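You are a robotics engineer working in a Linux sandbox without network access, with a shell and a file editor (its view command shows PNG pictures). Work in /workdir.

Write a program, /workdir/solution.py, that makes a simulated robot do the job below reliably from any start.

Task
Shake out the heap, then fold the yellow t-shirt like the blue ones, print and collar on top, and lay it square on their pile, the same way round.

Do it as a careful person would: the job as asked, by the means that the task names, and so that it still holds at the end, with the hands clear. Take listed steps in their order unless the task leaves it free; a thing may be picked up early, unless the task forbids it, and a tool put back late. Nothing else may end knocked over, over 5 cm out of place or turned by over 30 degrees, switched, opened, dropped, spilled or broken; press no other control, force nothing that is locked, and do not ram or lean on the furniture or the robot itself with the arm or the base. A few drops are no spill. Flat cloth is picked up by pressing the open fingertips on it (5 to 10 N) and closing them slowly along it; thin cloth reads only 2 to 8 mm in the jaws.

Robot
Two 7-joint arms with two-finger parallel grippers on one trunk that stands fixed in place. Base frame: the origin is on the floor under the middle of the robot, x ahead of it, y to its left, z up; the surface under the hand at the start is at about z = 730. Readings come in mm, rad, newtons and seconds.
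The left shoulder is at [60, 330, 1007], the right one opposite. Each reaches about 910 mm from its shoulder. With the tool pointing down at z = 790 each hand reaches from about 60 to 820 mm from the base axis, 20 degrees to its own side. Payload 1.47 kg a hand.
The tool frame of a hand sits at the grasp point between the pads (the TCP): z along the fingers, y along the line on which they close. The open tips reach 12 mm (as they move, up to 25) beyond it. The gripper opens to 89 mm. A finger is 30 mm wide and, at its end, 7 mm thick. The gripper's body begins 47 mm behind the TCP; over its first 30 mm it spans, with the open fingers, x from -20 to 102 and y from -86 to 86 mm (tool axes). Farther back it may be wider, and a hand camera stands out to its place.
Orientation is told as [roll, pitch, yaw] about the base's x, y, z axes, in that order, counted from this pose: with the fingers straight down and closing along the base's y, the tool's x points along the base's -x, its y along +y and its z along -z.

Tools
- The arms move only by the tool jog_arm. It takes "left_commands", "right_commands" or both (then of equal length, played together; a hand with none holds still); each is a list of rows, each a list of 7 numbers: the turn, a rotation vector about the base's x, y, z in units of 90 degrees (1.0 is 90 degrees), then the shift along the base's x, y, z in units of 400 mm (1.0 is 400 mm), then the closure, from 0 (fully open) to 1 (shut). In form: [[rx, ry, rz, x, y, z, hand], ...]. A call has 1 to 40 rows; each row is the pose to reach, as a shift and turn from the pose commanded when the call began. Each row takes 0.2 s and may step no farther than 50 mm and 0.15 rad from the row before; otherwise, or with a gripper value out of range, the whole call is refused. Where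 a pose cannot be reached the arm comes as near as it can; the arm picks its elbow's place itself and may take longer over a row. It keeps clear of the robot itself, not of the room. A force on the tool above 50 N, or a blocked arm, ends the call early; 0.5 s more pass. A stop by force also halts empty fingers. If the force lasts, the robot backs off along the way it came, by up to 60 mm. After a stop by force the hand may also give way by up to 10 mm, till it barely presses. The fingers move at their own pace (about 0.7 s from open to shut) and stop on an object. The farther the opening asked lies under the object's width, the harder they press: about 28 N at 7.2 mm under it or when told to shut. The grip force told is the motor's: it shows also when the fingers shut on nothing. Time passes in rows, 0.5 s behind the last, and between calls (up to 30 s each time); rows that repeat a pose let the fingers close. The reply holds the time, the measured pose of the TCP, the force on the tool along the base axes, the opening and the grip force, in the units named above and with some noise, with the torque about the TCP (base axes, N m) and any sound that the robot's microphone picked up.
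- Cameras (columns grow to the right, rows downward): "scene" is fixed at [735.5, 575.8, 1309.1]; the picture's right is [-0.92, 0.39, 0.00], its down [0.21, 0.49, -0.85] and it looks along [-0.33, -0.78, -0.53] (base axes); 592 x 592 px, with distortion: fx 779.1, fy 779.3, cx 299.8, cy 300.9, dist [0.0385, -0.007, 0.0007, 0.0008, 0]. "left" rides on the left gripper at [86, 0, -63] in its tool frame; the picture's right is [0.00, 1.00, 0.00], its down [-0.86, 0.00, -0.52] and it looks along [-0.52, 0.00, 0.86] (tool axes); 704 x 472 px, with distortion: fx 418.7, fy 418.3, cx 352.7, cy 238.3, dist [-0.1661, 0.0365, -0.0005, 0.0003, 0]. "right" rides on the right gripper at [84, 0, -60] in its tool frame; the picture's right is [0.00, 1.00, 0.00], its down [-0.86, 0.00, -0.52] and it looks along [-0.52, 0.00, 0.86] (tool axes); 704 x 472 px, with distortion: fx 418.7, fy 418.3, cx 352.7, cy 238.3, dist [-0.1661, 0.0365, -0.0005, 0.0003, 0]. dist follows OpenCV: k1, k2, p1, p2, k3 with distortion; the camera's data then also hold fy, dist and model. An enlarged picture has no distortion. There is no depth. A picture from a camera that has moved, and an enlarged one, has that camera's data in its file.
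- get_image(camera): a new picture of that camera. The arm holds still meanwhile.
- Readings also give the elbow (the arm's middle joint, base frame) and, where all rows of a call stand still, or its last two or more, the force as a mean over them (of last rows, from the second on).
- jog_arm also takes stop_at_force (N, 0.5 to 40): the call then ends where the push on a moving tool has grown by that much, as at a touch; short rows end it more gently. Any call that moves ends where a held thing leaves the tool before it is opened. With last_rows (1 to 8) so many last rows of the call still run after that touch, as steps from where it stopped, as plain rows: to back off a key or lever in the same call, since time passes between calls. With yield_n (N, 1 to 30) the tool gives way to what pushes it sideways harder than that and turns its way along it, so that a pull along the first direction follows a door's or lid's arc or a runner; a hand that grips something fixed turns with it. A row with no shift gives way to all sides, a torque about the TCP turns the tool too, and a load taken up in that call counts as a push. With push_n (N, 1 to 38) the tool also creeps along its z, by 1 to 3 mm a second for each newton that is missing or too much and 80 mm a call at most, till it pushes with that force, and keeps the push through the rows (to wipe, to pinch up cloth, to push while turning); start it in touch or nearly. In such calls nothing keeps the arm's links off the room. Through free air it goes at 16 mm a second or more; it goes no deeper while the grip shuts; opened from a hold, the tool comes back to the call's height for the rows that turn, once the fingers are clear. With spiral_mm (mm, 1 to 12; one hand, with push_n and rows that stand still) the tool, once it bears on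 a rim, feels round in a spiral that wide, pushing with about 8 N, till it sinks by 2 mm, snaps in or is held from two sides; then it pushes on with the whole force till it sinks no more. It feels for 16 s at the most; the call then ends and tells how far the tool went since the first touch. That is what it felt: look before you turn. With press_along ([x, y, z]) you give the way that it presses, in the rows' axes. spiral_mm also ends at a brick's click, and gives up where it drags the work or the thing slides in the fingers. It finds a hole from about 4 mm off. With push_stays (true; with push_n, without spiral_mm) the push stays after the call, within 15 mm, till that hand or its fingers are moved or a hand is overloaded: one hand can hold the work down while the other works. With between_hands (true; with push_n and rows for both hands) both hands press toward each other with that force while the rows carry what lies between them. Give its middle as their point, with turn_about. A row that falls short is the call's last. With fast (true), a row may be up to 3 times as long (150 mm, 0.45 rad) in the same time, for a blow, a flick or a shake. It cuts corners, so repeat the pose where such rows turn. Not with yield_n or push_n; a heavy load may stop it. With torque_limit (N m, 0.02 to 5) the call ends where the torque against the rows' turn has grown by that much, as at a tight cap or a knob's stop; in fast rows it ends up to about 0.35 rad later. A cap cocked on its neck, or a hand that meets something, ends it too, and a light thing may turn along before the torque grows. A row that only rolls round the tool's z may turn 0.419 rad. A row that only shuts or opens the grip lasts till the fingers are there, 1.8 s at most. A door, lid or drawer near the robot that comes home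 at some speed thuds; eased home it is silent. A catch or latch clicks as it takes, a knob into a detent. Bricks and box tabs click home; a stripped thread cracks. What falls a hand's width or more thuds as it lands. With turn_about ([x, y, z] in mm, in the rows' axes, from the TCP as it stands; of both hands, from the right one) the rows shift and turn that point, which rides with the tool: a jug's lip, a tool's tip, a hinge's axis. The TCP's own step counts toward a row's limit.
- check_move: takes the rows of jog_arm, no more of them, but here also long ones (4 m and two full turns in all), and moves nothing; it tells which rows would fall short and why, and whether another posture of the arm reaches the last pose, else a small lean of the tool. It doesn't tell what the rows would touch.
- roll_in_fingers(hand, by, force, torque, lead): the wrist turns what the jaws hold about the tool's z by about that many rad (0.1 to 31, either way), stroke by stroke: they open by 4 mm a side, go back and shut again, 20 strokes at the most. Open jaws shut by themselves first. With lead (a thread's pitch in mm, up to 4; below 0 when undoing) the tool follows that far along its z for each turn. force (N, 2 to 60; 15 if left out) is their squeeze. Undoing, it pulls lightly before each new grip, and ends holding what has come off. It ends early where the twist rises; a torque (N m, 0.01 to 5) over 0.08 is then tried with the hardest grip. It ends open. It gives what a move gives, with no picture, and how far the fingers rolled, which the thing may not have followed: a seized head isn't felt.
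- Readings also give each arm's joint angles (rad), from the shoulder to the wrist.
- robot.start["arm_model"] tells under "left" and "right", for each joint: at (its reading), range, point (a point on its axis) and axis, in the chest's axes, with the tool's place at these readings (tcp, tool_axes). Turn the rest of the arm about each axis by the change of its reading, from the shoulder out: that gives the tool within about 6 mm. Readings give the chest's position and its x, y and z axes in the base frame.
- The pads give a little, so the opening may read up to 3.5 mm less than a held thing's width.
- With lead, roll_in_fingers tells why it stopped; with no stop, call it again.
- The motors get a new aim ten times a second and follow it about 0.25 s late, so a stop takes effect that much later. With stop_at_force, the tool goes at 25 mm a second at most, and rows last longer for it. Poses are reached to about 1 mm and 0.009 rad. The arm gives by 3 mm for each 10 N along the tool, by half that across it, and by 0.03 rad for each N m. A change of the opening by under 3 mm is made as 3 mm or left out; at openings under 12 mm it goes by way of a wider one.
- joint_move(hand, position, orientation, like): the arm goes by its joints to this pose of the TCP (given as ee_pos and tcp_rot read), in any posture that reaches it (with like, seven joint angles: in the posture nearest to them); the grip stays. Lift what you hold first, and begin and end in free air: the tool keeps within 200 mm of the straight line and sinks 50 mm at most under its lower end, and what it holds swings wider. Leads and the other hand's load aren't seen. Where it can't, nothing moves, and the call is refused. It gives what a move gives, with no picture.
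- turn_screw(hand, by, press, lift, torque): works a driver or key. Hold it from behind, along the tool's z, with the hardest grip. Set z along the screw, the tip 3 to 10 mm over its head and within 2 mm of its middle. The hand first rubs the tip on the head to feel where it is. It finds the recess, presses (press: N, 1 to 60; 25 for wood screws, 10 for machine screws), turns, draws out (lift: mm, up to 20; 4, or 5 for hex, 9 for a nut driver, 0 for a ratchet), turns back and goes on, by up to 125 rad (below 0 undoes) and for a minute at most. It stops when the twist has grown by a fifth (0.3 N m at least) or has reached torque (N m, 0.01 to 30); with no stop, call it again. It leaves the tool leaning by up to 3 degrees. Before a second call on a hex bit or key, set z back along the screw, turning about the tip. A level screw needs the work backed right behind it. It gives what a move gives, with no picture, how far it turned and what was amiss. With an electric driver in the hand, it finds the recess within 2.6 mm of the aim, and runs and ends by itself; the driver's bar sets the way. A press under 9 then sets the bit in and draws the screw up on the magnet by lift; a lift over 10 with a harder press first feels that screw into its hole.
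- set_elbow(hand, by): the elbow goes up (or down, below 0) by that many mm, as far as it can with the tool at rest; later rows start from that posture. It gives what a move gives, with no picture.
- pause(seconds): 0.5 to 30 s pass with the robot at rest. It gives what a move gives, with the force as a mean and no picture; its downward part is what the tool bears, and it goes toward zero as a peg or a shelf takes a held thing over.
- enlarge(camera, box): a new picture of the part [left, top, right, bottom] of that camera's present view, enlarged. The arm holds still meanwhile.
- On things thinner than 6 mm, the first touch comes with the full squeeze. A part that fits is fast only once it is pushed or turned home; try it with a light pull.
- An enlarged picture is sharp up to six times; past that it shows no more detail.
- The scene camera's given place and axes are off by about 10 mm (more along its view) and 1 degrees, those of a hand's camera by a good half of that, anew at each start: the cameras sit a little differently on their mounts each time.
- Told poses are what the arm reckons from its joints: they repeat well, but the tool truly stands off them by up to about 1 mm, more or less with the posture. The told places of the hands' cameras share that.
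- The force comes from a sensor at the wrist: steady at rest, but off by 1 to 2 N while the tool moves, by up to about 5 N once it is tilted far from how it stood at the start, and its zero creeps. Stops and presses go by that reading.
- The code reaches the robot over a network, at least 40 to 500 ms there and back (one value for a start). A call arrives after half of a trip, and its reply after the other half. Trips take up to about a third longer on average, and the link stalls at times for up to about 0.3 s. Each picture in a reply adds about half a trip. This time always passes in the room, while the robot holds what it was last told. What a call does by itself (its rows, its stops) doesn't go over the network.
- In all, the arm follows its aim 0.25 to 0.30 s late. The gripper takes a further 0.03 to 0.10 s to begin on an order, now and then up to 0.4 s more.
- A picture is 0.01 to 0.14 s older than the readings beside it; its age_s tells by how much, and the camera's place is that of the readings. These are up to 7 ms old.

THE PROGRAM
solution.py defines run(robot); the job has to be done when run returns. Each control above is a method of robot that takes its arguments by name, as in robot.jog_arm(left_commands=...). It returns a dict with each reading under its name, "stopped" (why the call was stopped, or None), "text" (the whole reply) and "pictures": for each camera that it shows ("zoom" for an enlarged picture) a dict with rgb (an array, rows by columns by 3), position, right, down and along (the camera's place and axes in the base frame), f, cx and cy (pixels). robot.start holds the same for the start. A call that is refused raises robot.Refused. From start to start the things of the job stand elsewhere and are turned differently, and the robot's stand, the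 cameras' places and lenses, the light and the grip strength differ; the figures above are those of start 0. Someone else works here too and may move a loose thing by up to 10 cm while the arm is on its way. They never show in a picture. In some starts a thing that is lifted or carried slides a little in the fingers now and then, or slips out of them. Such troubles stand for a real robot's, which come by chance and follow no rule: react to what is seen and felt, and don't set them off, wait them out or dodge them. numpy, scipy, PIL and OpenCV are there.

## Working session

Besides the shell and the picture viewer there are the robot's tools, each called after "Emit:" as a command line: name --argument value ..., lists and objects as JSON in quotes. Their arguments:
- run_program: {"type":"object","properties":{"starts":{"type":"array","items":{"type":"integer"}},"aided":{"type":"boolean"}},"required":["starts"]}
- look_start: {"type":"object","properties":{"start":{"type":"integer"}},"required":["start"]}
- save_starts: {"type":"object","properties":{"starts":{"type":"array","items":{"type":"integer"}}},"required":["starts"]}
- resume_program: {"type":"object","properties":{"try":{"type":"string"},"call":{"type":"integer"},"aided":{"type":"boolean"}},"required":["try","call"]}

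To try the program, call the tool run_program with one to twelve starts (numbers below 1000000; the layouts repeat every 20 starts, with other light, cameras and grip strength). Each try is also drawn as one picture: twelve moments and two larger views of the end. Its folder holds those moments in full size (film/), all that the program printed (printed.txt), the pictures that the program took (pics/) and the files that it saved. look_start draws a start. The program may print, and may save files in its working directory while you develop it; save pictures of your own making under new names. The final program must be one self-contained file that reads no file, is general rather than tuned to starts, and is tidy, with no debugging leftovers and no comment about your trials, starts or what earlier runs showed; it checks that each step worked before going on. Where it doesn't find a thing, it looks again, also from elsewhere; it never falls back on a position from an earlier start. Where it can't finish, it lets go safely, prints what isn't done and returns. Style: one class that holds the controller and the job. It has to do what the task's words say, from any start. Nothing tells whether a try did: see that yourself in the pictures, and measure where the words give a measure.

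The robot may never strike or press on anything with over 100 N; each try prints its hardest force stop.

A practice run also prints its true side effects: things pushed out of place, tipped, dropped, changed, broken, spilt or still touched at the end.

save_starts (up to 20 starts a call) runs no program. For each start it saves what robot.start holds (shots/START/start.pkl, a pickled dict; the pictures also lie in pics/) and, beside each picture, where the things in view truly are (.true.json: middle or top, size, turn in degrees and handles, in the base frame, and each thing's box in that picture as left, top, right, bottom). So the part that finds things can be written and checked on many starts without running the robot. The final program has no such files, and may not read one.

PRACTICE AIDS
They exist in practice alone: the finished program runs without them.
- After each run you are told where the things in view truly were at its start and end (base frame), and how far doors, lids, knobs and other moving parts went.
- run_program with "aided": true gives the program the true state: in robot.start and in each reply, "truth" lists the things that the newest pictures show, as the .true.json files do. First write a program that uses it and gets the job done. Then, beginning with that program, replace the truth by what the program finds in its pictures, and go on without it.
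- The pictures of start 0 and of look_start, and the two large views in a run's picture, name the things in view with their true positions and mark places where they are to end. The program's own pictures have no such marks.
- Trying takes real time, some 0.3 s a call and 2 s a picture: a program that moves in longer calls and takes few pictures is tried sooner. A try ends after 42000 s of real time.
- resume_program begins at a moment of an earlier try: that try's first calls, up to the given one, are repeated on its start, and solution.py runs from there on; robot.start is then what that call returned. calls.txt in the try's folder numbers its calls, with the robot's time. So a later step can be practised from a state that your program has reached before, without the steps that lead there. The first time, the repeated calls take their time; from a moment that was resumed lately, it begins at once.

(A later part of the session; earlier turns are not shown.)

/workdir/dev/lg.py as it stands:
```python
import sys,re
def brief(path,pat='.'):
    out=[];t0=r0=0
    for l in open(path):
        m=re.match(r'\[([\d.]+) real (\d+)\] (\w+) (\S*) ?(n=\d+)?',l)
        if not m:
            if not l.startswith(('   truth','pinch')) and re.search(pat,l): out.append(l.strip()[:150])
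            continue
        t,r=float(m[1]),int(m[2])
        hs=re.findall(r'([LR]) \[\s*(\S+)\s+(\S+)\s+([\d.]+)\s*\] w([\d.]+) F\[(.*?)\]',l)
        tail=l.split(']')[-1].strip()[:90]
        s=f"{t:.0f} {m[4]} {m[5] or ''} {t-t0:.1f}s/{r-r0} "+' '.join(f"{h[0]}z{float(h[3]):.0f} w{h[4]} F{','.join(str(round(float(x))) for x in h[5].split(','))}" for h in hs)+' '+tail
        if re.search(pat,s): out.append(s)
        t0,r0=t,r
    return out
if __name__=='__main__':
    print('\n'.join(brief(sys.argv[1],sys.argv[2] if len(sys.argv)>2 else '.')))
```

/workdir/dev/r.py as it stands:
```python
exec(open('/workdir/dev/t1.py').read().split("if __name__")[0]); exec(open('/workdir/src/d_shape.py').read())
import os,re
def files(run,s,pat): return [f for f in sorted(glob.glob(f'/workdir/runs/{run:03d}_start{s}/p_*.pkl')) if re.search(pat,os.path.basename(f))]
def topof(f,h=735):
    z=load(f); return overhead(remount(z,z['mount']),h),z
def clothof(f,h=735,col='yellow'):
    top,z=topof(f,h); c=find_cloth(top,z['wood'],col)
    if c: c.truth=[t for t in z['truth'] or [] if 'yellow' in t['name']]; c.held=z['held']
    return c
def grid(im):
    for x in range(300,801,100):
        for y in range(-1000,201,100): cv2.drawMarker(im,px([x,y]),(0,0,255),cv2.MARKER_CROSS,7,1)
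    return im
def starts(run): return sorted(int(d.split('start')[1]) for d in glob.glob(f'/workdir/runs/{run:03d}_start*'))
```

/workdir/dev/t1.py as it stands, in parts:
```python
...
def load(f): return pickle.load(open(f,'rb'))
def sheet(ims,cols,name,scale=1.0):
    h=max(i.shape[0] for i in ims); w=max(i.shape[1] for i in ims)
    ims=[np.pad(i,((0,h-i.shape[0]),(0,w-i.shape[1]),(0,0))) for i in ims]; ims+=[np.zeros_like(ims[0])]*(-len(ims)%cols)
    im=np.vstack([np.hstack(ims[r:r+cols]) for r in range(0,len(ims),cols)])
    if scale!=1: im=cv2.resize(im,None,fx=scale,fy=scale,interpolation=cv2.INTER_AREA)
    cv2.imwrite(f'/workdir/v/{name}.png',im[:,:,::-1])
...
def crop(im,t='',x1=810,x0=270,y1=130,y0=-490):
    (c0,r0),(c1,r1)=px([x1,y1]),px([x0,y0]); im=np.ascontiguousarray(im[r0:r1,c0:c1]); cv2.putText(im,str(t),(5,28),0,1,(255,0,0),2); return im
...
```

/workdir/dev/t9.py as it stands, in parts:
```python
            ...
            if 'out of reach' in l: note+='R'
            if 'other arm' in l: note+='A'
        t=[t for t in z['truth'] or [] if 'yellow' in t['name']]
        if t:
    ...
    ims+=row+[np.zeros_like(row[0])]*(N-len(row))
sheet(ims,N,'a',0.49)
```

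```bash
cd /workdir; grep -E "^(STRIP|PACKET|PILE|PLACED)" runs/013_start*/log.txt | sed -E 's/runs.013_start//; s/.log.txt//; s/namespace|array|np.float64//g; s/([0-9]\.[0-9]{2})[0-9]+/\1/g'; cat > dev/t10.py <<'E'
exec(open('/workdir/dev/r.py').read())
ims=[]; run=int(sys.argv[1])
for s in map(int,sys.argv[2:]):
    fs=files(run,s,'zoom_(lay_flat|fold)'); fs=[f for f in fs if load(f)['position'][1]<300]
    k=[i for i,f in enumerate(fs) if 'fold_side' in f][0]
    row=[crop(grid(topof(f,738)[0]),f'{s}',780,270,150,-360) for f in fs[k-1:k+3]]
    js=[f for f in files(run,s,'zoom_judge') if load(f)['position'][1]<300]
    for f in js[:1]:
        c=load(f)['position']; row.append(crop(grid(topof(f,792)[0]),f'{s}',780,270,c[1]+255,c[1]-255))
    row=[cv2.resize(r,row[0].shape[1::-1]) for r in row]
    ims+=row+[np.zeros_like(row[0])]*(5-len(row))
sheet(ims,5,'a',0.9)
E
python3 dev/t10.py 13 3 5 8 23 29
```

```text
23:STRIP (frame=([ 526.6, -109.9,   -3.3]), size=([410.6, 160.8]), fill=(1.00), sticking_out=(12.49))
23:PACKET (frame=([ 403.8, -103.2,    5.7]), size=([181.7, 178.9]), fill=(0.97), sticking_out=(17.57))
23:PILE [ 482.7 -710.6  -17.1] [ 447.9 -351.3    9.7] [215.7 175.5] 778.91
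23:PLACED (frame=([ 442.9, -349.9,    3.5]), size=([192.8, 225.5]), fill=(0.90), sticking_out=(27.52)) [ 447.9 -351.3    9.7]
23:PLACED (frame=([ 493.3, -722.5,  -13.7]), size=([192.3, 224. ]), fill=(0.91), sticking_out=(22.89)) [ 482.7 -710.6  -17.1]
29:STRIP (frame=([544. , -95.9,  -0.9]), size=([391.9, 165.4]), fill=(0.98), sticking_out=(10.95))
29:PACKET (frame=([445.9, -93.5,   0.5]), size=([215.9, 185.8]), fill=(0.93), sticking_out=(7.96))
29:PILE [ 497.8 -852.9    4. ] [ 447.5 -314.8    3.7] [219.7 174.2] 780.11
29:PLACED (frame=([ 439.6, -268.4,  -31.2]), size=([278.2, 161.1]), fill=(0.95), sticking_out=(32.55)) [ 447.5 -314.8    3.7]
29:PLACED (frame=([ 492.2, -810.9,  -27.6]), size=([280.2, 160.7]), fill=(0.95), sticking_out=(32.90)) [ 497.8 -852.9    4. ]
3:STRIP (frame=([ 521.6, -118.5,    1.3]), size=([423.8, 159.5]), fill=(1.00), sticking_out=(10.42))
3:PACKET (frame=([ 381.3, -123.4,    6.4]), size=([177.1, 167.5]), fill=(0.99), sticking_out=(14.18))
3:PILE [ 484.5 -708.7  -17. ] [ 447.2 -367.1   10.4] [215.9 175.6] 784.21
3:PLACED (frame=([ 436.1, -374.3,   11.6]), size=([206.3, 194.4]), fill=(0.93), sticking_out=(7.54)) [ 447.2 -367.1   10.4]
3:PLACED (frame=([ 477.1, -721.1,  -11.4]), size=([207.3, 195.5]), fill=(0.93), sticking_out=(6.99)) [ 484.5 -708.7  -17. ]
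5:STRIP (frame=([ 527. , -109.9,   -4.4]), size=([415.2, 163.5]), fill=(1.00), sticking_out=(10.04))
5:PACKET (frame=([401.3, -98. ,   0.3]), size=([183.6, 174.4]), fill=(0.98), sticking_out=(8.80))
5:PILE [ 475.9 -802.3  -24.1] [ 446.7 -343.4   13.6] [215.4 175.3] 780.36
5:PLACED (frame=([ 419.8, -352.9,   15.9]), size=([202.8, 181.3]), fill=(0.98), sticking_out=(24.60)) [ 446.7 -343.4   13.6]
5:PLACED (frame=([ 450. , -804.3,  -19.2]), size=([202.7, 181.1]), fill=(0.98), sticking_out=(24.94)) [ 475.9 -802.3  -24.1]
8:STRIP (frame=([ 513.9, -103.5,   -3.4]), size=([409.7, 181.6]), fill=(0.99), sticking_out=(32.84))
8:PACKET (frame=([394. , -90.4,  -7.4]), size=([180.5, 200.9]), fill=(1.00), sticking_out=(22.11))
8:PILE [ 508.7 -776.3   30.9] [ 444.4 -337.3    1.7] [216.4 176.1] 780.11
8:PLACED (frame=([ 433.5, -329.3,    2.7]), size=([212.7, 206.3]), fill=(0.94), sticking_out=(13.05)) [ 444.4 -337.3    1.7]
8:PLACED (frame=([ 500.2, -780.9,   33.4]), size=([212.7, 207.8]), fill=(0.95), sticking_out=(16.30)) [ 508.7 -776.3   30.9]
```

View /workdir/v/a.png

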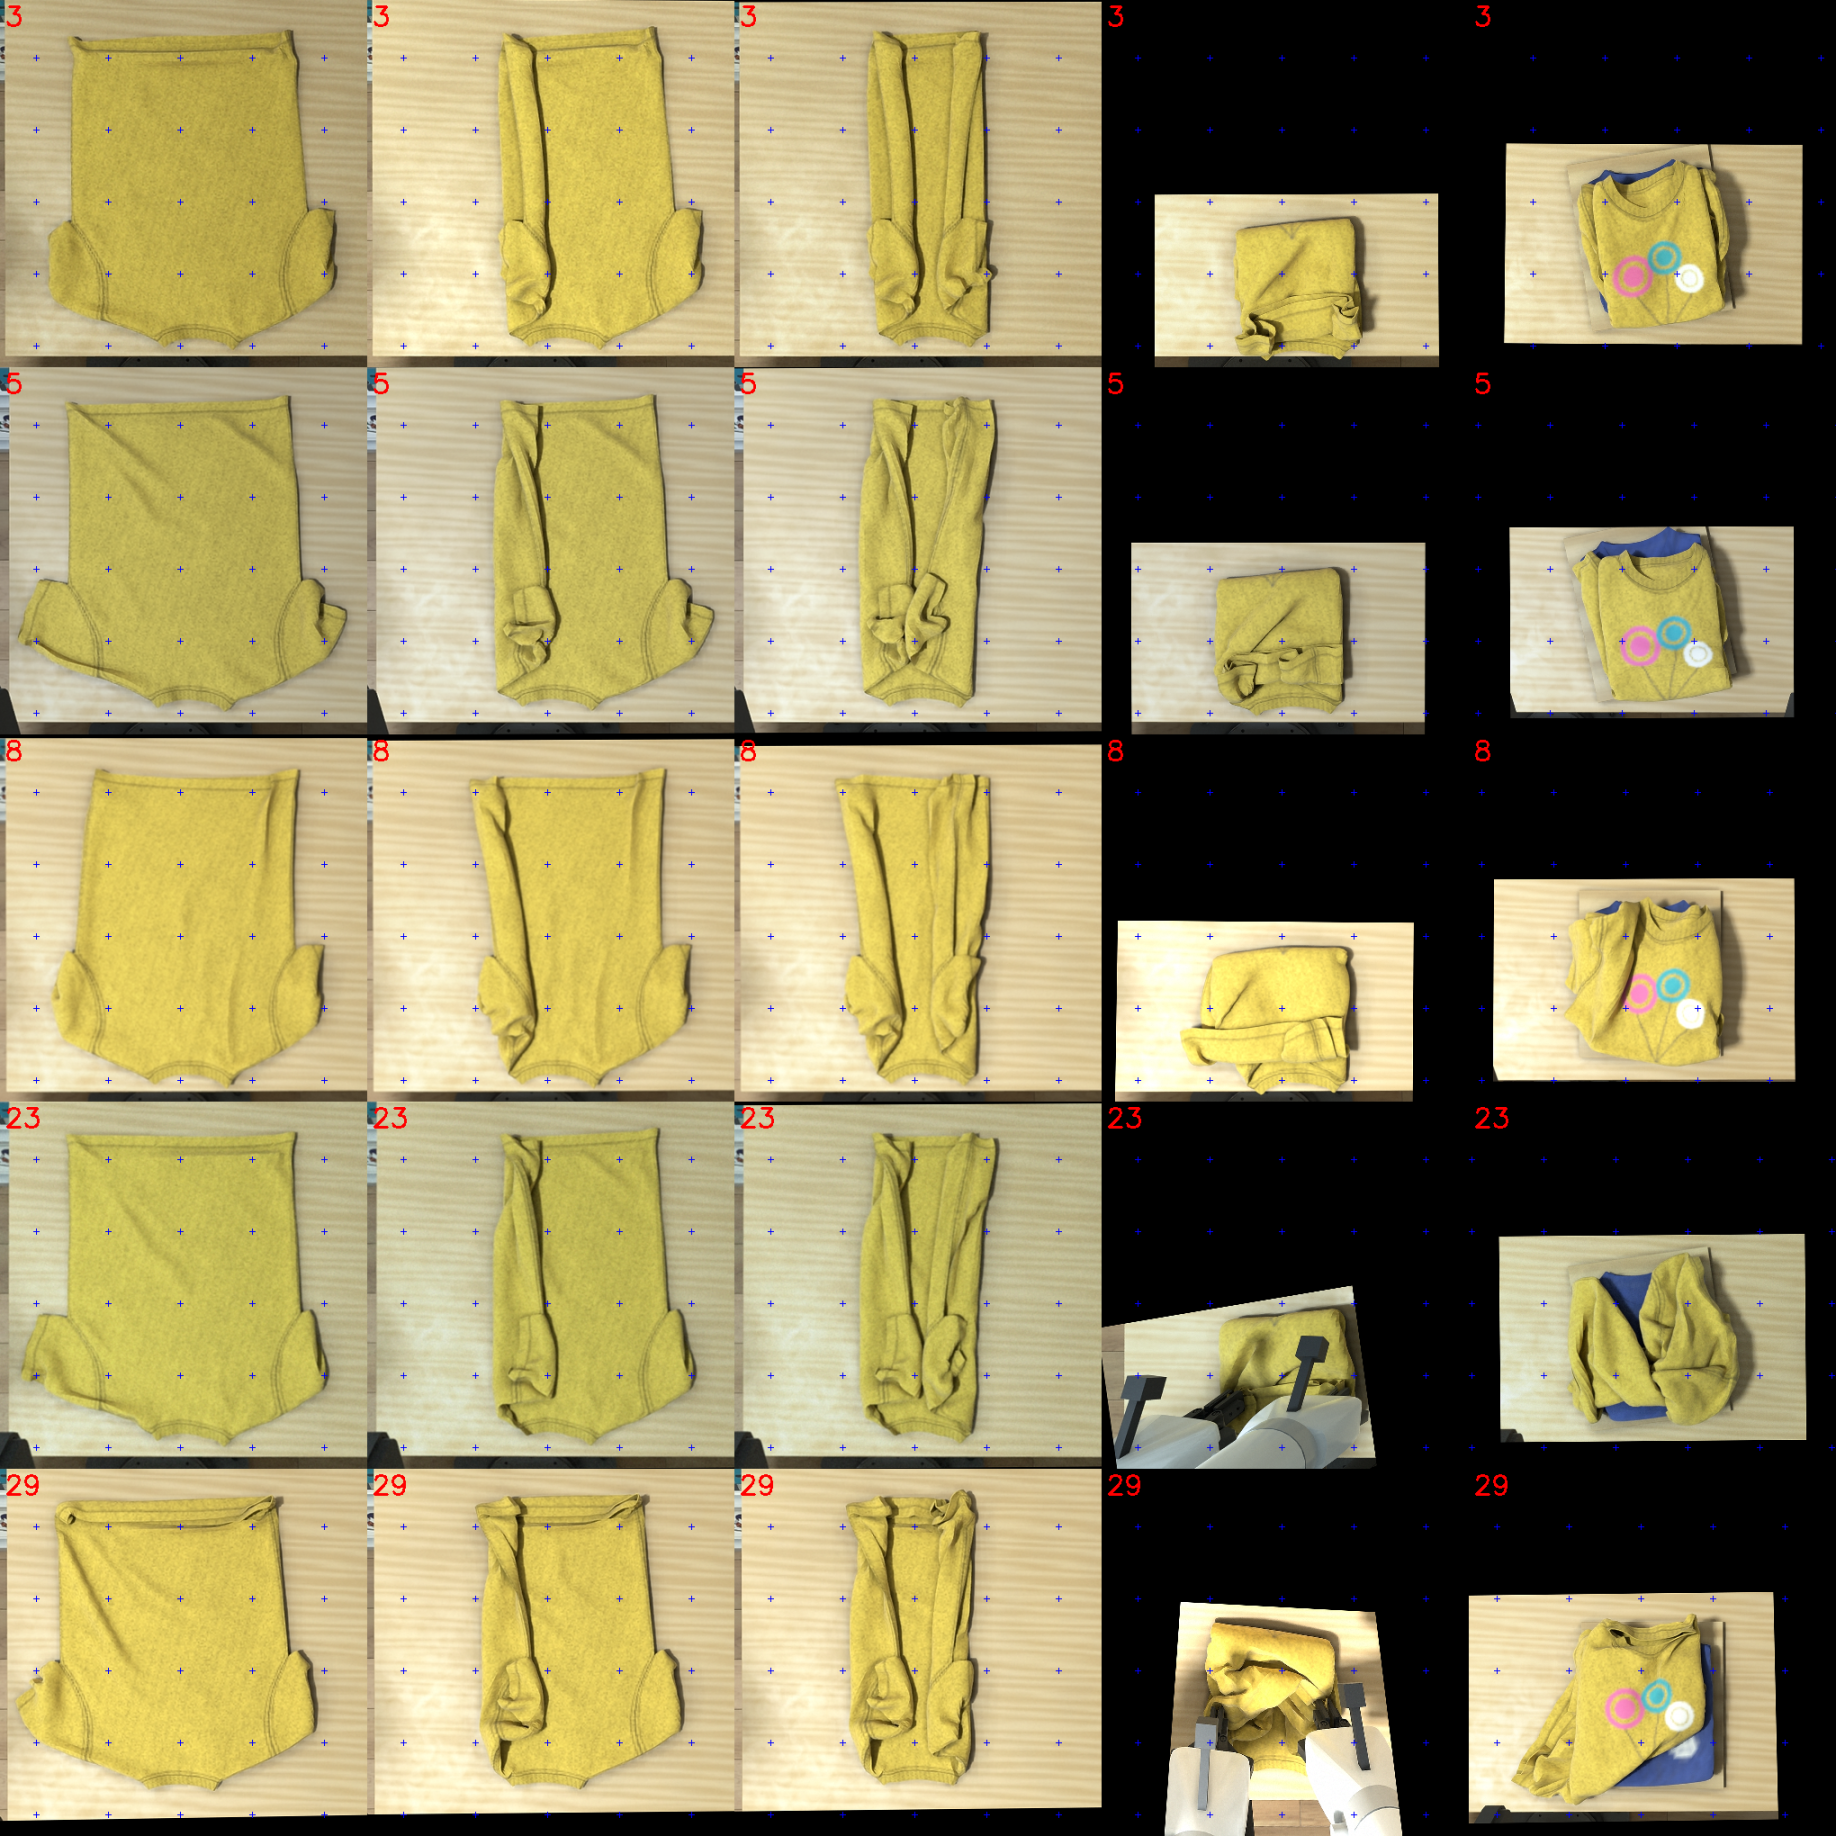

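```bash
cd /workdir; cat > dev/t11.py <<'E'
exec(open('/workdir/dev/r.py').read())
ims=[]; run=int(sys.argv[1]); N=7
for s in map(int,sys.argv[2:]):
    fs=[f for f in files(run,s,'zoom_') if load(f)['position'][1]>300]
    row=[cv2.putText(cv2.resize(np.ascontiguousarray(load(f)['rgb']),(400,400),interpolation=cv2.INTER_AREA),f'{s} '+os.path.basename(f)[11:-4],(4,18),0,.6,(255,0,0),2) for f in fs][1:1+N]
    ims+=row+[np.zeros_like(row[0])]*(N-len(row))
sheet(ims,N,'a',0.7)
E
python3 dev/t11.py 13 3 5 8
```

```text
(no output)
```

View /workdir/v/a.png

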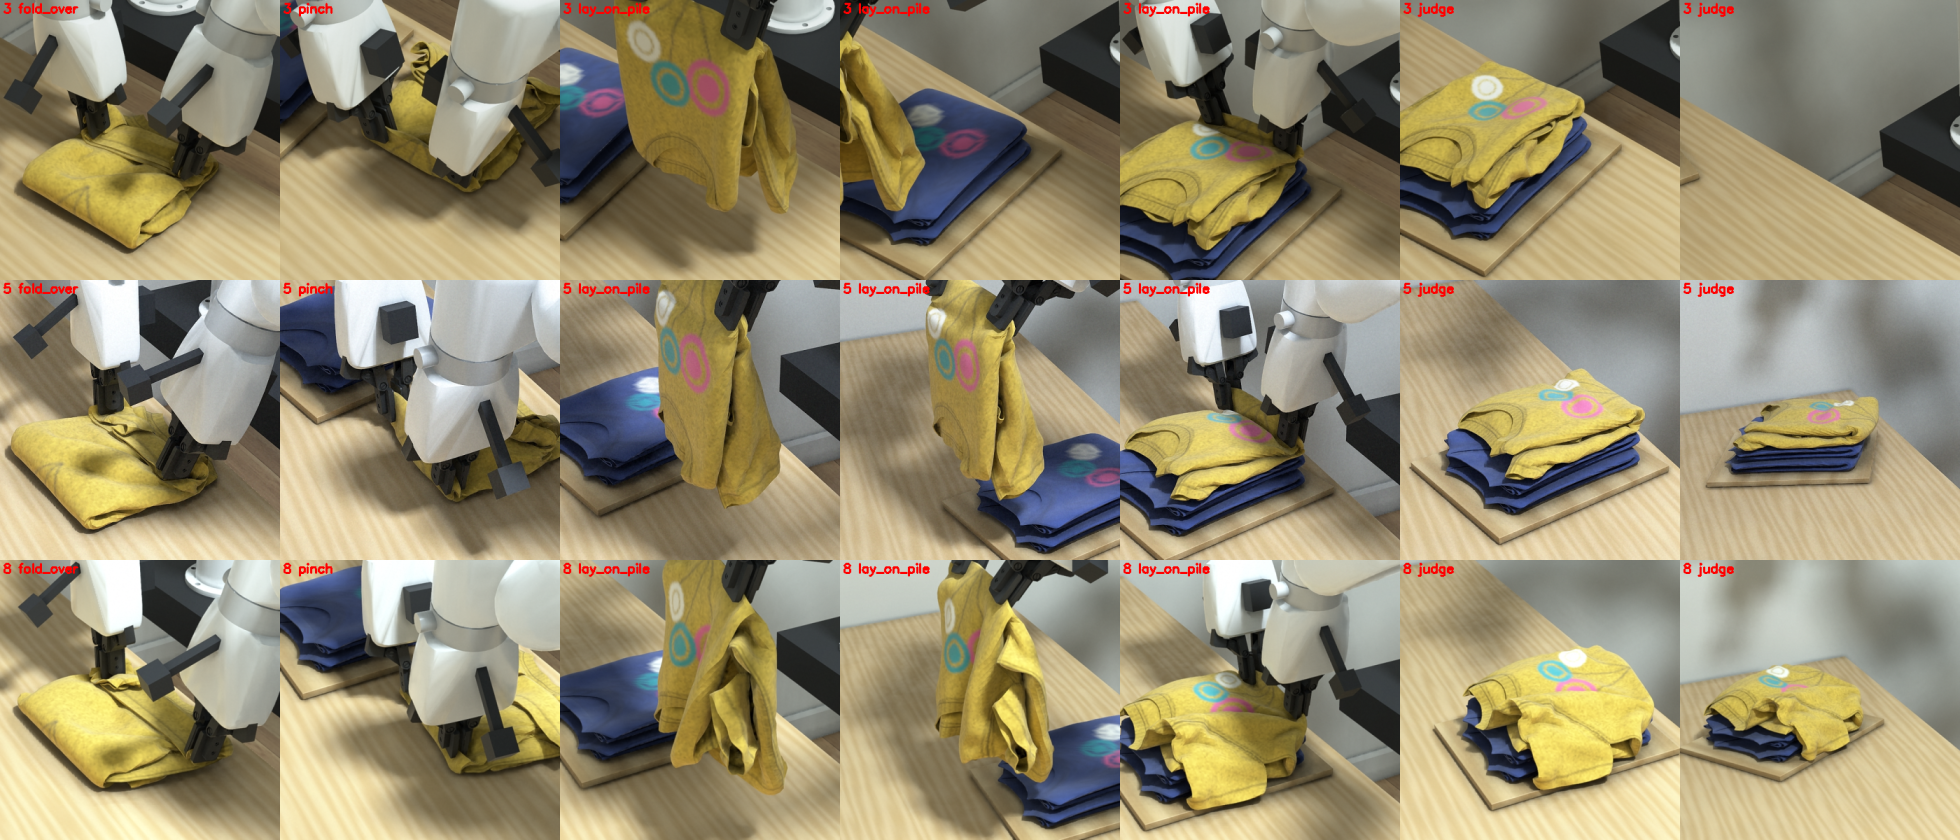

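```bash
cd /workdir; python3 - <<'E'
s=open('dev/t9.py').read()
s=s.replace("re.findall(r'array\\(\\[(.*?)\\]\\)',l)","re.findall(r'\\[(.*?)\\]',l)").replace("N=8","N=7")
s=s.replace("            if 'other arm' in l: note+='A'","            if 'other arm' in l: note+='A'\n            if 'drag_in' in l and 'D' not in note: note+='D'")
s=s.replace("sheet(ims,N,'a',0.49)","sheet(ims,N,'a',0.55)")
open('dev/t9.py','w').write(s)
E
python3 dev/t9.py 13 9 2 22 17 37 0 1; python3 dev/lg.py runs/013_start9/log.txt | sed -n 20,45p
```

```text
SPREAD False [660.0, -90.0, 736.0, 27.0, 21.0, 11.0] [448.0, -315.0, 730.0, 66.0, 0.0, 0.0]
54 pinch n=7 4.9s/18 Lz800 w41.4 F0,0,0 Rz799 w41.4 F0,0,0 
57 pinch n=7 3.2s/64 Lz765 w0.0 F0,0,-1 Rz761 w1.1 F0,0,0 
58 put_down n=2 1.4s/56 Rz762 w1.1 F0,0,0 
61 put_down n=3 2.7s/46 Lz818 w45.1 F-1,0,-1 Rz812 w44.8 F0,0,0 
64 retire n=9 2.9s/9 Lz1074 w88.8 F0,0,0 Rz1354 w88.8 F0,-1,0 
pic 17 zoom lay_flat call 35 open 0.25
SPREAD False [662.0, -91.0, 736.0, 22.0, 22.0, 9.0] [452.0, -321.0, 730.0, 72.0, 0.0, 0.0]
69 pinch n=7 4.9s/18 Lz800 w41.4 F0,0,0 Rz799 w42.2 F0,0,0 
73 pinch n=7 4.0s/72 Lz769 w0.0 F0,0,0 Rz762 w1.1 F0,0,-1 
74 put_down n=2 1.3s/27 Rz762 w1.1 F0,0,-1 
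76 put_down n=3 2.1s/30 Lz819 w44.8 F-1,0,-1 Rz812 w44.4 F0,0,0 
79 retire n=9 2.8s/7 Lz1074 w88.8 F0,0,0 Rz1353 w88.8 F0,-1,0 
pic 19 zoom lay_flat call 42 open 0.25
SPREAD False [661.0, -91.0, 736.0, 23.0, 22.0, 10.0] [452.0, -324.0, 730.0, 74.0, 0.0, 0.0]
84 pinch n=7 4.8s/16 Lz801 w41.4 F-1,0,0 Rz799 w42.5 F0,0,0 
88 pinch n=7 4.1s/29 Lz768 w0.0 F0,0,0 Rz762 w0.0 F0,-1,0 
90 put_down n=3 1.9s/10 Lz818 w45.1 F-1,0,-1 Rz812 w44.4 F0,0,0 
93 retire n=9 2.8s/8 Lz1075 w88.8 F0,0,0 Rz1354 w88.8 F0,0,0 
pic 21 zoom lay_flat call 48 open 0.25
SPREAD False [661.0, -91.0, 736.0, 27.0, 21.0, 11.0] [452.0, -323.0, 730.0, 75.0, 0.0, 0.0]
97 pinch n=7 4.0s/12 Lz801 w42.2 F-1,1,-2 Rz798 w42.5 F0,0,0 
100 pinch n=7 3.4s/33 Lz768 w0.0 F0,0,0 Rz763 w1.1 F0,-1,0 
102 put_down n=2 1.4s/28 Rz763 w1.1 F0,-1,0 
104 put_down n=3 1.9s/28 Lz817 w45.1 F-1,0,-1 Rz813 w45.1 F0,0,0 
106 retire n=9 2.8s/8 Lz1075 w88.4 F0,0,0 Rz1354 w88.8 F0,0,0 
```

View /workdir/v/a.png

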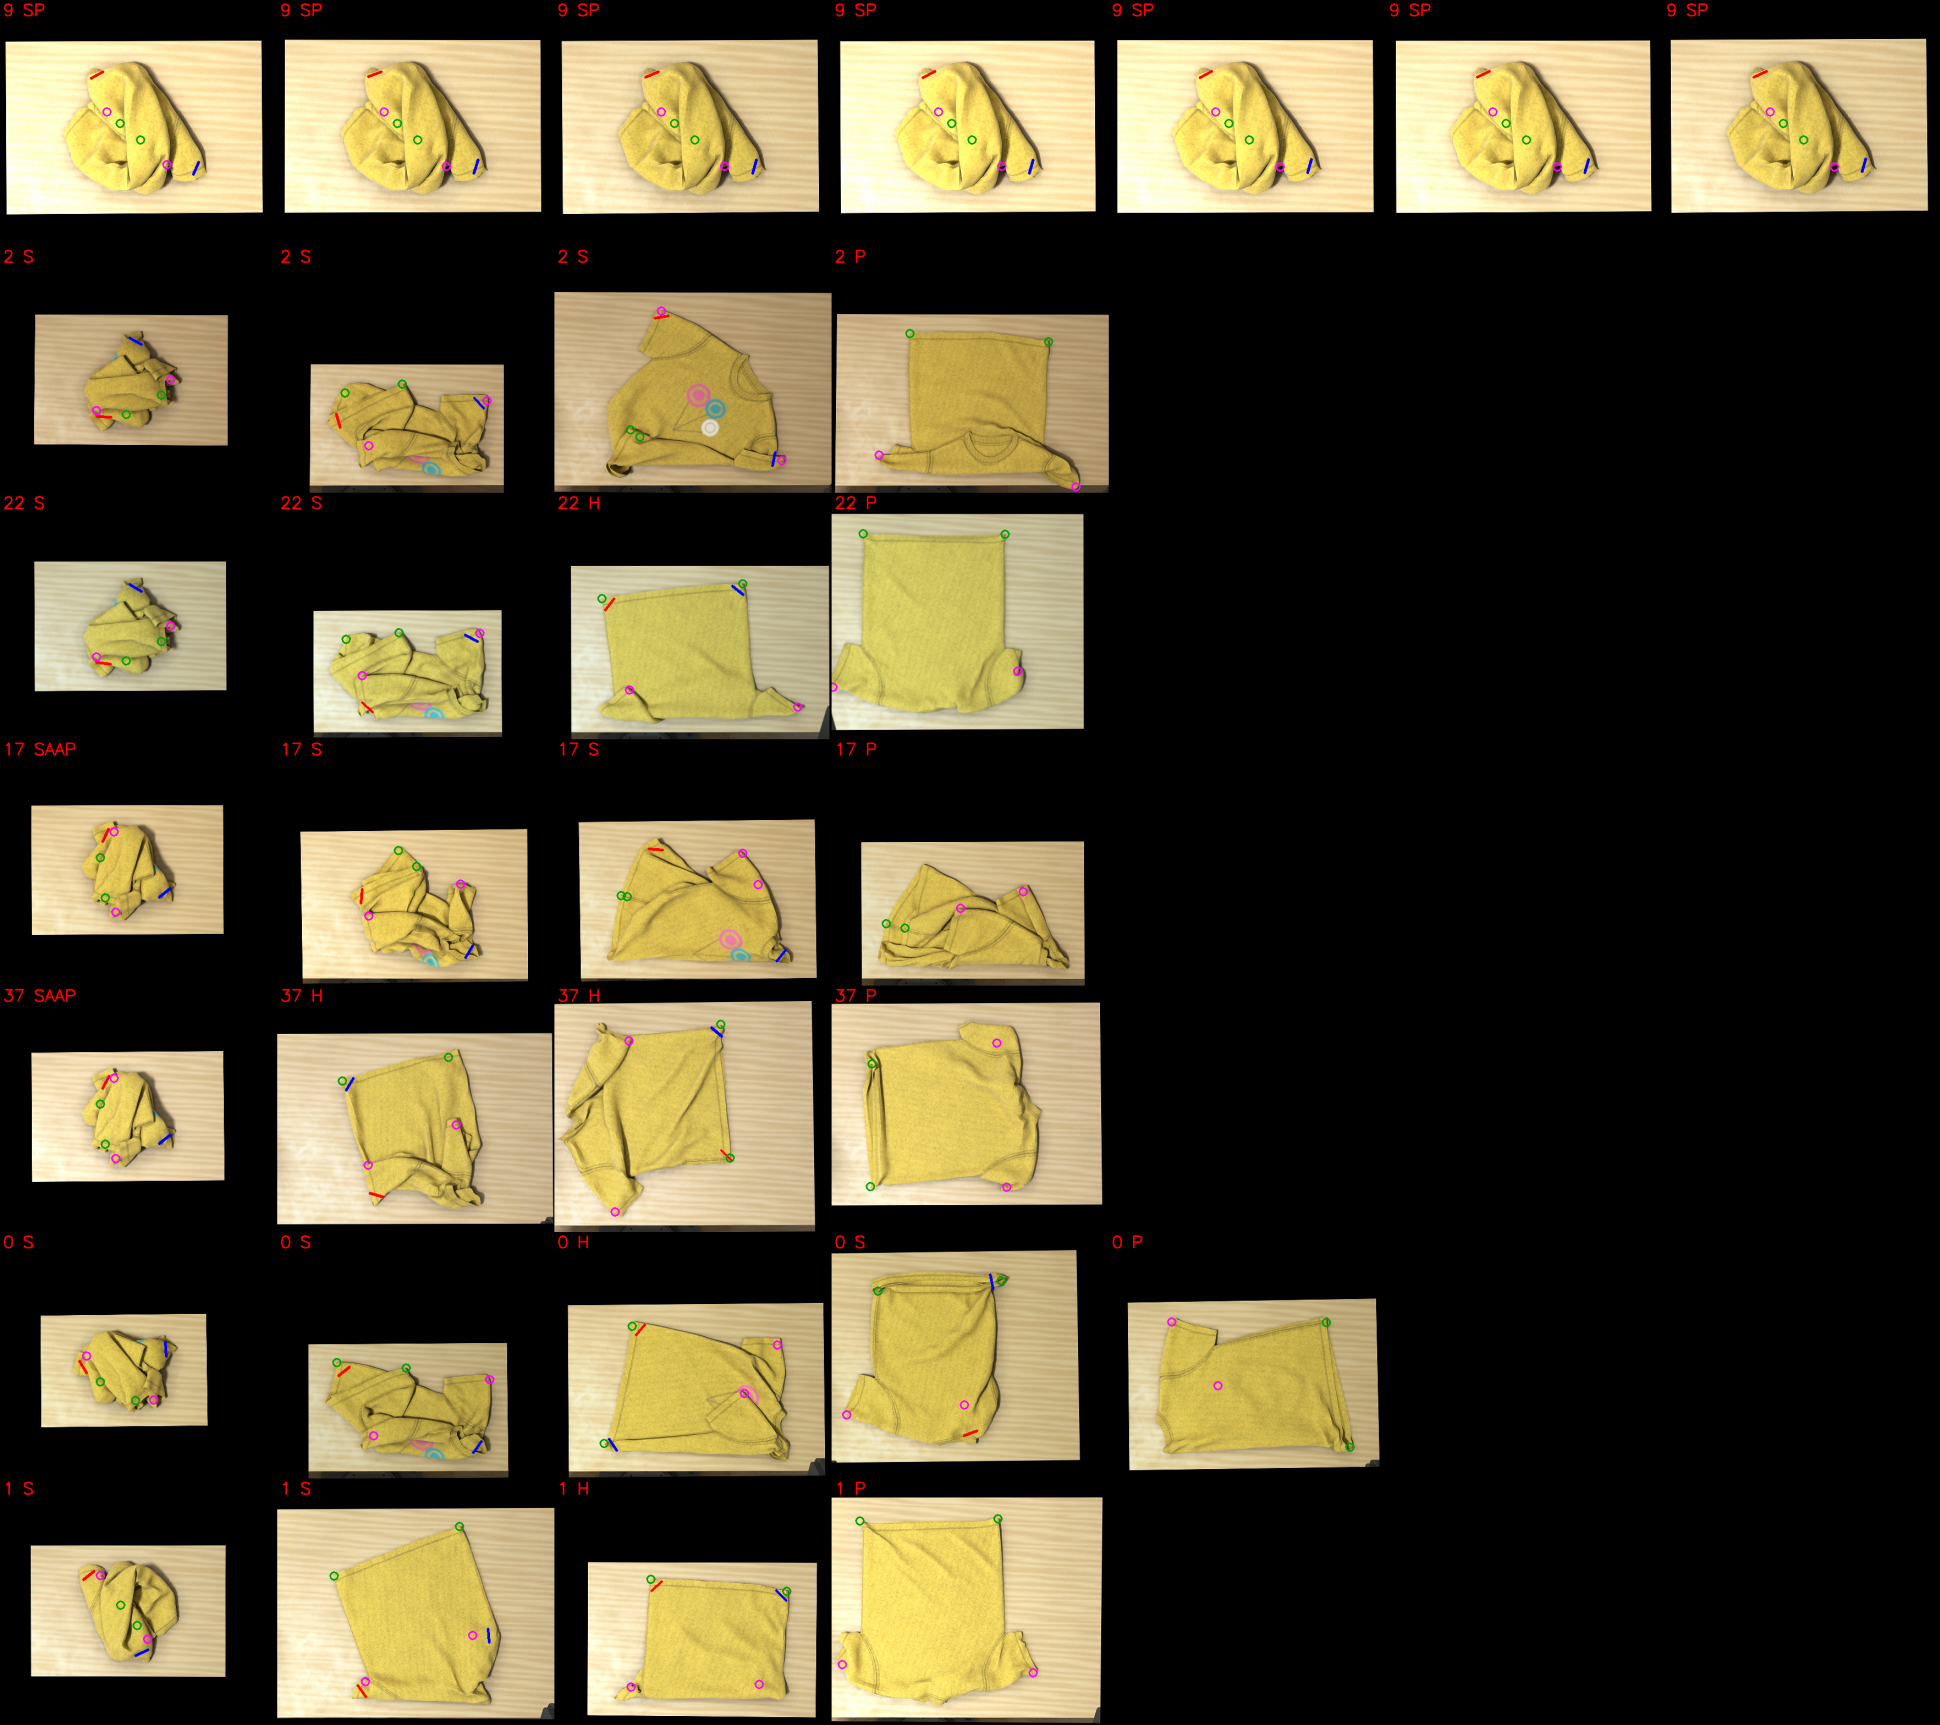

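```bash
cd /workdir; for s in 9 29 3 23 2 22 17 37 0 1 5 8; do echo -n "$s: "; python3 dev/lg.py runs/013_start$s/log.txt 'pinch' | grep -v "w[34][0-9]\." | sed -E 's/.* ([0-9.]+)s\/([0-9]+) Lz[0-9]+ w([0-9.]+) F\S+ Rz[0-9]+ w([0-9.]+).*/\3,\4(\1)/' | tr '\n' ' '; echo; done; python3 dev/lg.py runs/013_start17/log.txt | sed -n 8,32p | cut -c1-190;  python3 dev/lg.py runs/013_start3/log.txt | sed -n 18,75p | cut -c1-120 | grep -v "^pic"
```

```text
9: 0.0,1.1(3.2) 0.0,1.1(4.0) 0.0,0.0(4.1) 0.0,1.1(3.4) 0.0,0.0(4.3) 0.0,0.0(3.1) 0.0,0.0(4.0) 0.0,0.0(4.0) 0.0,0.0(4.1) 0.0,0.0(3.9) 0.0,0.0(4.3) 0.0,0.0(3.2) 0.0,0.0(3.7) 0.0,0.0(2.9) 
29: 4.4,5.2(3.8) 2.4,4.4(9.0) 3.6,4.4(7.4) 3.2,5.2(11.8) 5.2,4.4(8.4) 3.6,5.2(4.3) pic 28 zoom pinch call 74 open 0.44 56.0,55.6(2.8) 4.0,4.4(3.8) pic 40 zoom pinch call 99 open 0.23 
3: 6.1,4.5(4.2) 3.8,1.9(8.4) 3.8,2.6(8.8) 4.5,3.8(8.8) 4.5,2.6(12.7) 3.8,5.8(3.6) pic 28 zoom pinch call 76 open 0.45 4.8,6.7(8.0) pic 40 zoom pinch call 100 open 0.21 
23: 5.3,4.7(8.3) 3.7,2.5(4.3) 4.0,4.0(12.1) 5.3,2.5(8.3) 5.3,2.5(4.1) pic 25 zoom pinch call 66 open 0.46 1.9,4.0(11.7) pic 37 zoom pinch call 90 open 0.22 
2: 4.8,6.0(7.6) 4.8,4.0(4.0) 4.0,4.8(8.5) 
22: 3.9,5.3(3.7) 7.6,3.7(7.7) 4.4,1.6(8.3) 
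17: 3.6,4.8(7.7) 3.1,7.1(7.9) 3.6,5.2(4.3) 
37: 4.0,6.8(7.9) 3.6,2.9(8.4) 2.9,4.4(12.9) 
0: 5.1,4.8(3.6) 3.2,8.0(8.6) 2.4,3.2(8.9) 4.5,4.0(9.1) 
1: 5.2,4.8(8.6) 6.8,8.1(8.0) 3.2,1.6(7.8) 
5: 6.5,4.4(8.9) 6.8,4.8(4.0) 3.2,2.1(3.5) 3.2,4.4(12.6) 3.2,2.5(4.0) 5.1,2.9(8.7) pic 27 zoom pinch call 77 open 0.48 56.0,56.0(4.4) 7.2,8.4(3.8) pic 39 zoom pinch call 101 open 0.2 
8: 6.0,3.7(7.6) 5.3,2.8(4.2) 2.8,6.0(9.1) 3.9,5.3(7.8) 4.4,2.8(2.8) 3.9,3.9(4.2) pic 27 zoom pinch call 73 open 0.52 3.9,8.1(7.4) pic 39 zoom pinch call 97 open 0.24 
22 retire n=8 4.1s/14 Lz1074 w88.8 F0,0,0 Rz1254 w88.8 F0,0,0 
pic 5 zoom find_pile call 13 open 0.2
24 retire n=6 2.5s/9 Lz1074 w88.8 F0,0,0 Rz1104 w88.8 F0,0,0 
pic 7 zoom find_pile call 16 open 0.2
27 retire n=6 2.6s/9 Lz1074 w88.8 F0,0,0 Rz1104 w88.8 F0,0,0 
pic 9 zoom measure_pile call 19 open 0.2
29 retire n=6 2.7s/9 Lz1074 w88.8 F0,0,0 Rz1254 w88.8 F0,0,0 
pic 11 zoom find_pile call 22 open 0.2
32 retire n=6 2.5s/9 Lz1074 w88.8 F0,0,0 Rz1103 w88.8 F0,0,0 
pic 13 zoom find_pile call 25 open 0.2
35 retire n=9 3.3s/10 Lz1074 w88.8 F0,0,0 Rz1354 w88.8 F0,0,0 
pic 15 zoom lay_flat call 28 open 0.2
SPREAD False [612.0, -109.0, 736.0, -116.0, -10.0, -22.0] [481.0, -244.0, 730.0, 40.0, 0.0, 0.0]
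39 pinch n=13 4.1s/28 Lz805 w41.6 F0,0,1 Rz798 w42.0 F0,0,0 
47 pinch n=7 7.7s/494 Lz763 w3.6 F0,0,0 Rz762 w4.8 F0,0,1 
49 hang_up n=6 1.9s/297 Lz1242 w3.6 F4,2,-2 Rz1242 w4.4 F-3,-2,-2 
50 shake n=10 1.1s/176 Lz1245 w3.6 F1,2,0 Rz1243 w4.4 F-2,-2,-2 stopped in row 1 (right hand): the force on the tool changed by as much as was asked (hand
55 fling n=20 5.0s/737 Lz773 w3.6 F-3,24,21 Rz760 w4.4 F6,-23,-8 
56 let_go n=3 1.0s/133 Lz777 w16.4 F1,-1,3 Rz760 w32.8 F0,-2,2 stops so far: 1, the hardest at 62 N stopped in row 2 (left hand): the force on the tool p
58 put_down n=2 1.7s/152 Lz771 w0.0 F-1,4,7 stops so far: 1, the hardest at 62 N
60 put_down n=3 2.7s/280 Lz819 w45.1 F-1,3,5 Rz806 w45.1 F1,-3,-5 stops so far: 1, the hardest at 62 N
64 retire n=12 3.1s/52 Lz1071 w88.8 F0,0,0 Rz1356 w88.8 F0,0,0 stops so far: 1, the hardest at 62 N
pic 17 zoom lay_flat call 39 open 0.33
SPREAD False [474.0, -61.0, 730.0, -95.0, -0.0, -0.0] [347.0, -306.0, 730.0, 59.0, 0.0, 0.0]
68 pinch n=11 4.3s/21 Lz798 w42.0 F-1,0,0 Rz799 w41.6 F0,0,0 stops so far: 1, the hardest at 62 N
40 retire n=9 3.6s/12 Lz1074 w89.0 F0,0,0 Rz1353 w89.0 F0,0,0 
SPREAD False [442.0, -66.0, 730.0, -43.0, 0.0, -0.0] [539.0, -258.0, 730.0, -68.0, 0.0, -0.0]
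44 pinch n=9 3.7s/26 Lz799 w41.9 F0,0,0 Rz799 w42.2 F0,0,0 
48 pinch n=7 4.2s/276 Lz762 w6.1 F0,0,0 Rz762 w4.5 F0,0,0 
51 hang_up n=6 2.8s/121 Lz1241 w6.1 F0,0,0 Rz1241 w4.5 F0,0,0 
54 shake n=10 2.7s/107 Lz1241 w6.1 F0,-3,0 Rz1242 w4.5 F0,2,0 stopped in row 5 (right hand): the force on the tool chang
59 fling n=20 5.1s/711 Lz765 w5.1 F0,-1,0 Rz765 w3.8 F0,1,0 
61 let_go n=3 2.1s/190 Lz844 w32.0 F0,0,0 Rz844 w32.0 F0,0,0 
64 retire n=12 3.2s/12 Lz1074 w89.0 F0,0,0 Rz1354 w88.3 F1,0,0 
SPREAD True [614.0, -24.0, 730.0, -117.0, -0.0, -0.0] [703.0, -286.0, 730.0, -20.0, 0.0, -0.0]
70 pinch n=13 5.4s/25 Lz797 w31.7 F0,0,0 Rz798 w31.7 F0,0,0 
78 pinch n=7 8.4s/764 Lz764 w3.8 F0,0,0 Rz764 w1.9 F0,0,0 
81 hang_up n=7 3.1s/276 Lz1239 w3.5 F0,0,0 Rz1240 w1.9 F0,0,0 
82 lay_by_hem n=2 1.2s/81 Lz1242 w3.8 F0,-2,0 Rz1242 w1.9 F0,2,0 
88 fling n=19 5.9s/409 Lz764 w3.5 F0,-1,0 Rz764 w1.9 F0,2,0 
90 let_go n=3 2.1s/30 Lz843 w31.7 F0,0,0 Rz844 w32.0 F0,0,0 
94 retire n=14 3.6s/8 Lz1075 w88.3 F0,0,0 Rz1355 w89.0 F0,0,0 
SPREAD True [724.0, 57.0, 735.0, 42.0, 13.0, 12.0] [720.0, -238.0, 730.0, -42.0, 0.0, -0.0]
98 pinch n=7 4.2s/12 Lz802 w31.7 F0,0,0 Rz798 w32.0 F0,0,0 
107 pinch n=7 8.8s/404 Lz765 w3.8 F0,-1,0 Rz762 w2.6 F0,1,0 
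110 hang_up n=7 3.0s/118 Lz1242 w3.8 F0,-1,0 Rz1242 w2.6 F0,1,0 
112 lay_by_hem n=2 2.0s/64 Lz1243 w3.8 F0,-2,-1 Rz1242 w2.6 F0,2,0 
117 fling n=19 5.1s/194 Lz764 w3.8 F0,-1,0 Rz764 w2.6 F0,1,0 
119 let_go n=3 2.1s/45 Lz844 w32.0 F0,0,0 Rz844 w32.3 F0,0,0 
122 retire n=8 2.6s/9 Lz1074 w88.3 F0,-1,0 Rz1354 w89.0 F0,0,0 
126 pinch n=10 4.7s/16 Lz801 w31.7 F0,0,0 Rz802 w32.0 F0,0,0 
135 pinch n=7 8.8s/447 Lz763 w4.5 F1,0,0 Rz768 w3.8 F-1,0,0 
138 fold_over n=6 2.8s/294 Lz769 w4.5 F1,0,1 Rz770 w3.8 F0,0,0 
140 let_go n=3 1.5s/136 Lz848 w32.3 F0,0,0 Rz851 w32.0 F0,0,0 
143 retire n=12 3.2s/12 Lz1073 w89.0 F0,0,0 Rz1352 w88.3 F0,0,0 
147 pinch n=12 4.5s/22 Lz803 w32.0 F0,0,0 Rz799 w31.7 F0,0,0 
160 pinch n=7 12.7s/731 Lz766 w4.5 F1,0,0 Rz762 w2.6 F-1,0,0 
162 fold_over n=6 2.1s/159 Lz772 w4.5 F1,0,1 Rz768 w2.6 F-1,0,1 
164 let_go n=3 2.2s/62 Lz850 w31.7 F0,0,0 Rz846 w31.7 F0,0,0 
168 retire n=15 3.8s/9 Lz1074 w88.3 F0,0,0 Rz1354 w89.0 F0,0,0 
172 unwind n=0 4.4s/10 Lz1074 w88.3 F0,0,0 
174 retire n=3 1.4s/4 Lz1074 w88.3 F0,0,0 Rz1354 w89.0 F0,0,0 
STRIP namespace(frame=array([ 521.6, -118.5,    1.3]), size=array([423.8, 159.5]), fill=np.float64(1.0027089727087146), 
178 pinch n=7 4.1s/13 Lz802 w38.1 F0,0,0 Rz800 w38.4 F0,0,0 
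182 pinch n=7 3.6s/87 Lz766 w3.8 F0,-1,1 Rz763 w5.8 F0,0,1 
186 fold_over n=14 3.9s/114 Lz783 w3.8 F1,-1,2 Rz779 w5.8 F0,0,1 
188 let_go n=3 2.6s/78 Lz864 w38.1 F0,0,0 Rz858 w38.4 F0,0,0 
191 retire n=9 2.6s/14 Lz1074 w89.0 F0,0,0 Rz1354 w89.0 F0,0,0 
PACKET namespace(frame=array([ 381.3, -123.4,    6.4]), size=array([177.1, 167.5]), fill=np.float64(0.9968710528530561),
195 retire n=8 4.2s/12 Lz1074 w89.0 F0,0,0 Rz1254 w89.0 F0,0,0 
198 retire n=6 2.9s/10 Lz1074 w89.0 F0,0,0 Rz1104 w89.0 F0,0,0 
```

```bash
cd /workdir; python3 dev/t9.py 13 29 3 23 5 8; ls runs/013_start9/film; sed -n 20,30p runs/013_start9/calls.txt | cut -c1-200; nproc; uptime
```

```text
00_0s.png
01_20s.png
02_34s.png
03_57s.png
04_79s.png
05_93s.png
06_115s.png
07_133s.png
08_161s.png
09_190s.png
10_212s.png
11_243s.png
20 40.9 s jog_arm
21 41.3 s get_image
22 42.2 s enlarge
23 44.6 s jog_arm
24 45.0 s get_image
25 45.8 s enlarge
26 49.0 s jog_arm
27 49.6 s get_image
28 50.3 s enlarge
29 53.9 s jog_arm
30 57.1 s jog_arm
2
 23:10:26 up  9:58,  0 users,  load average: 0.09, 0.06, 0.01
```

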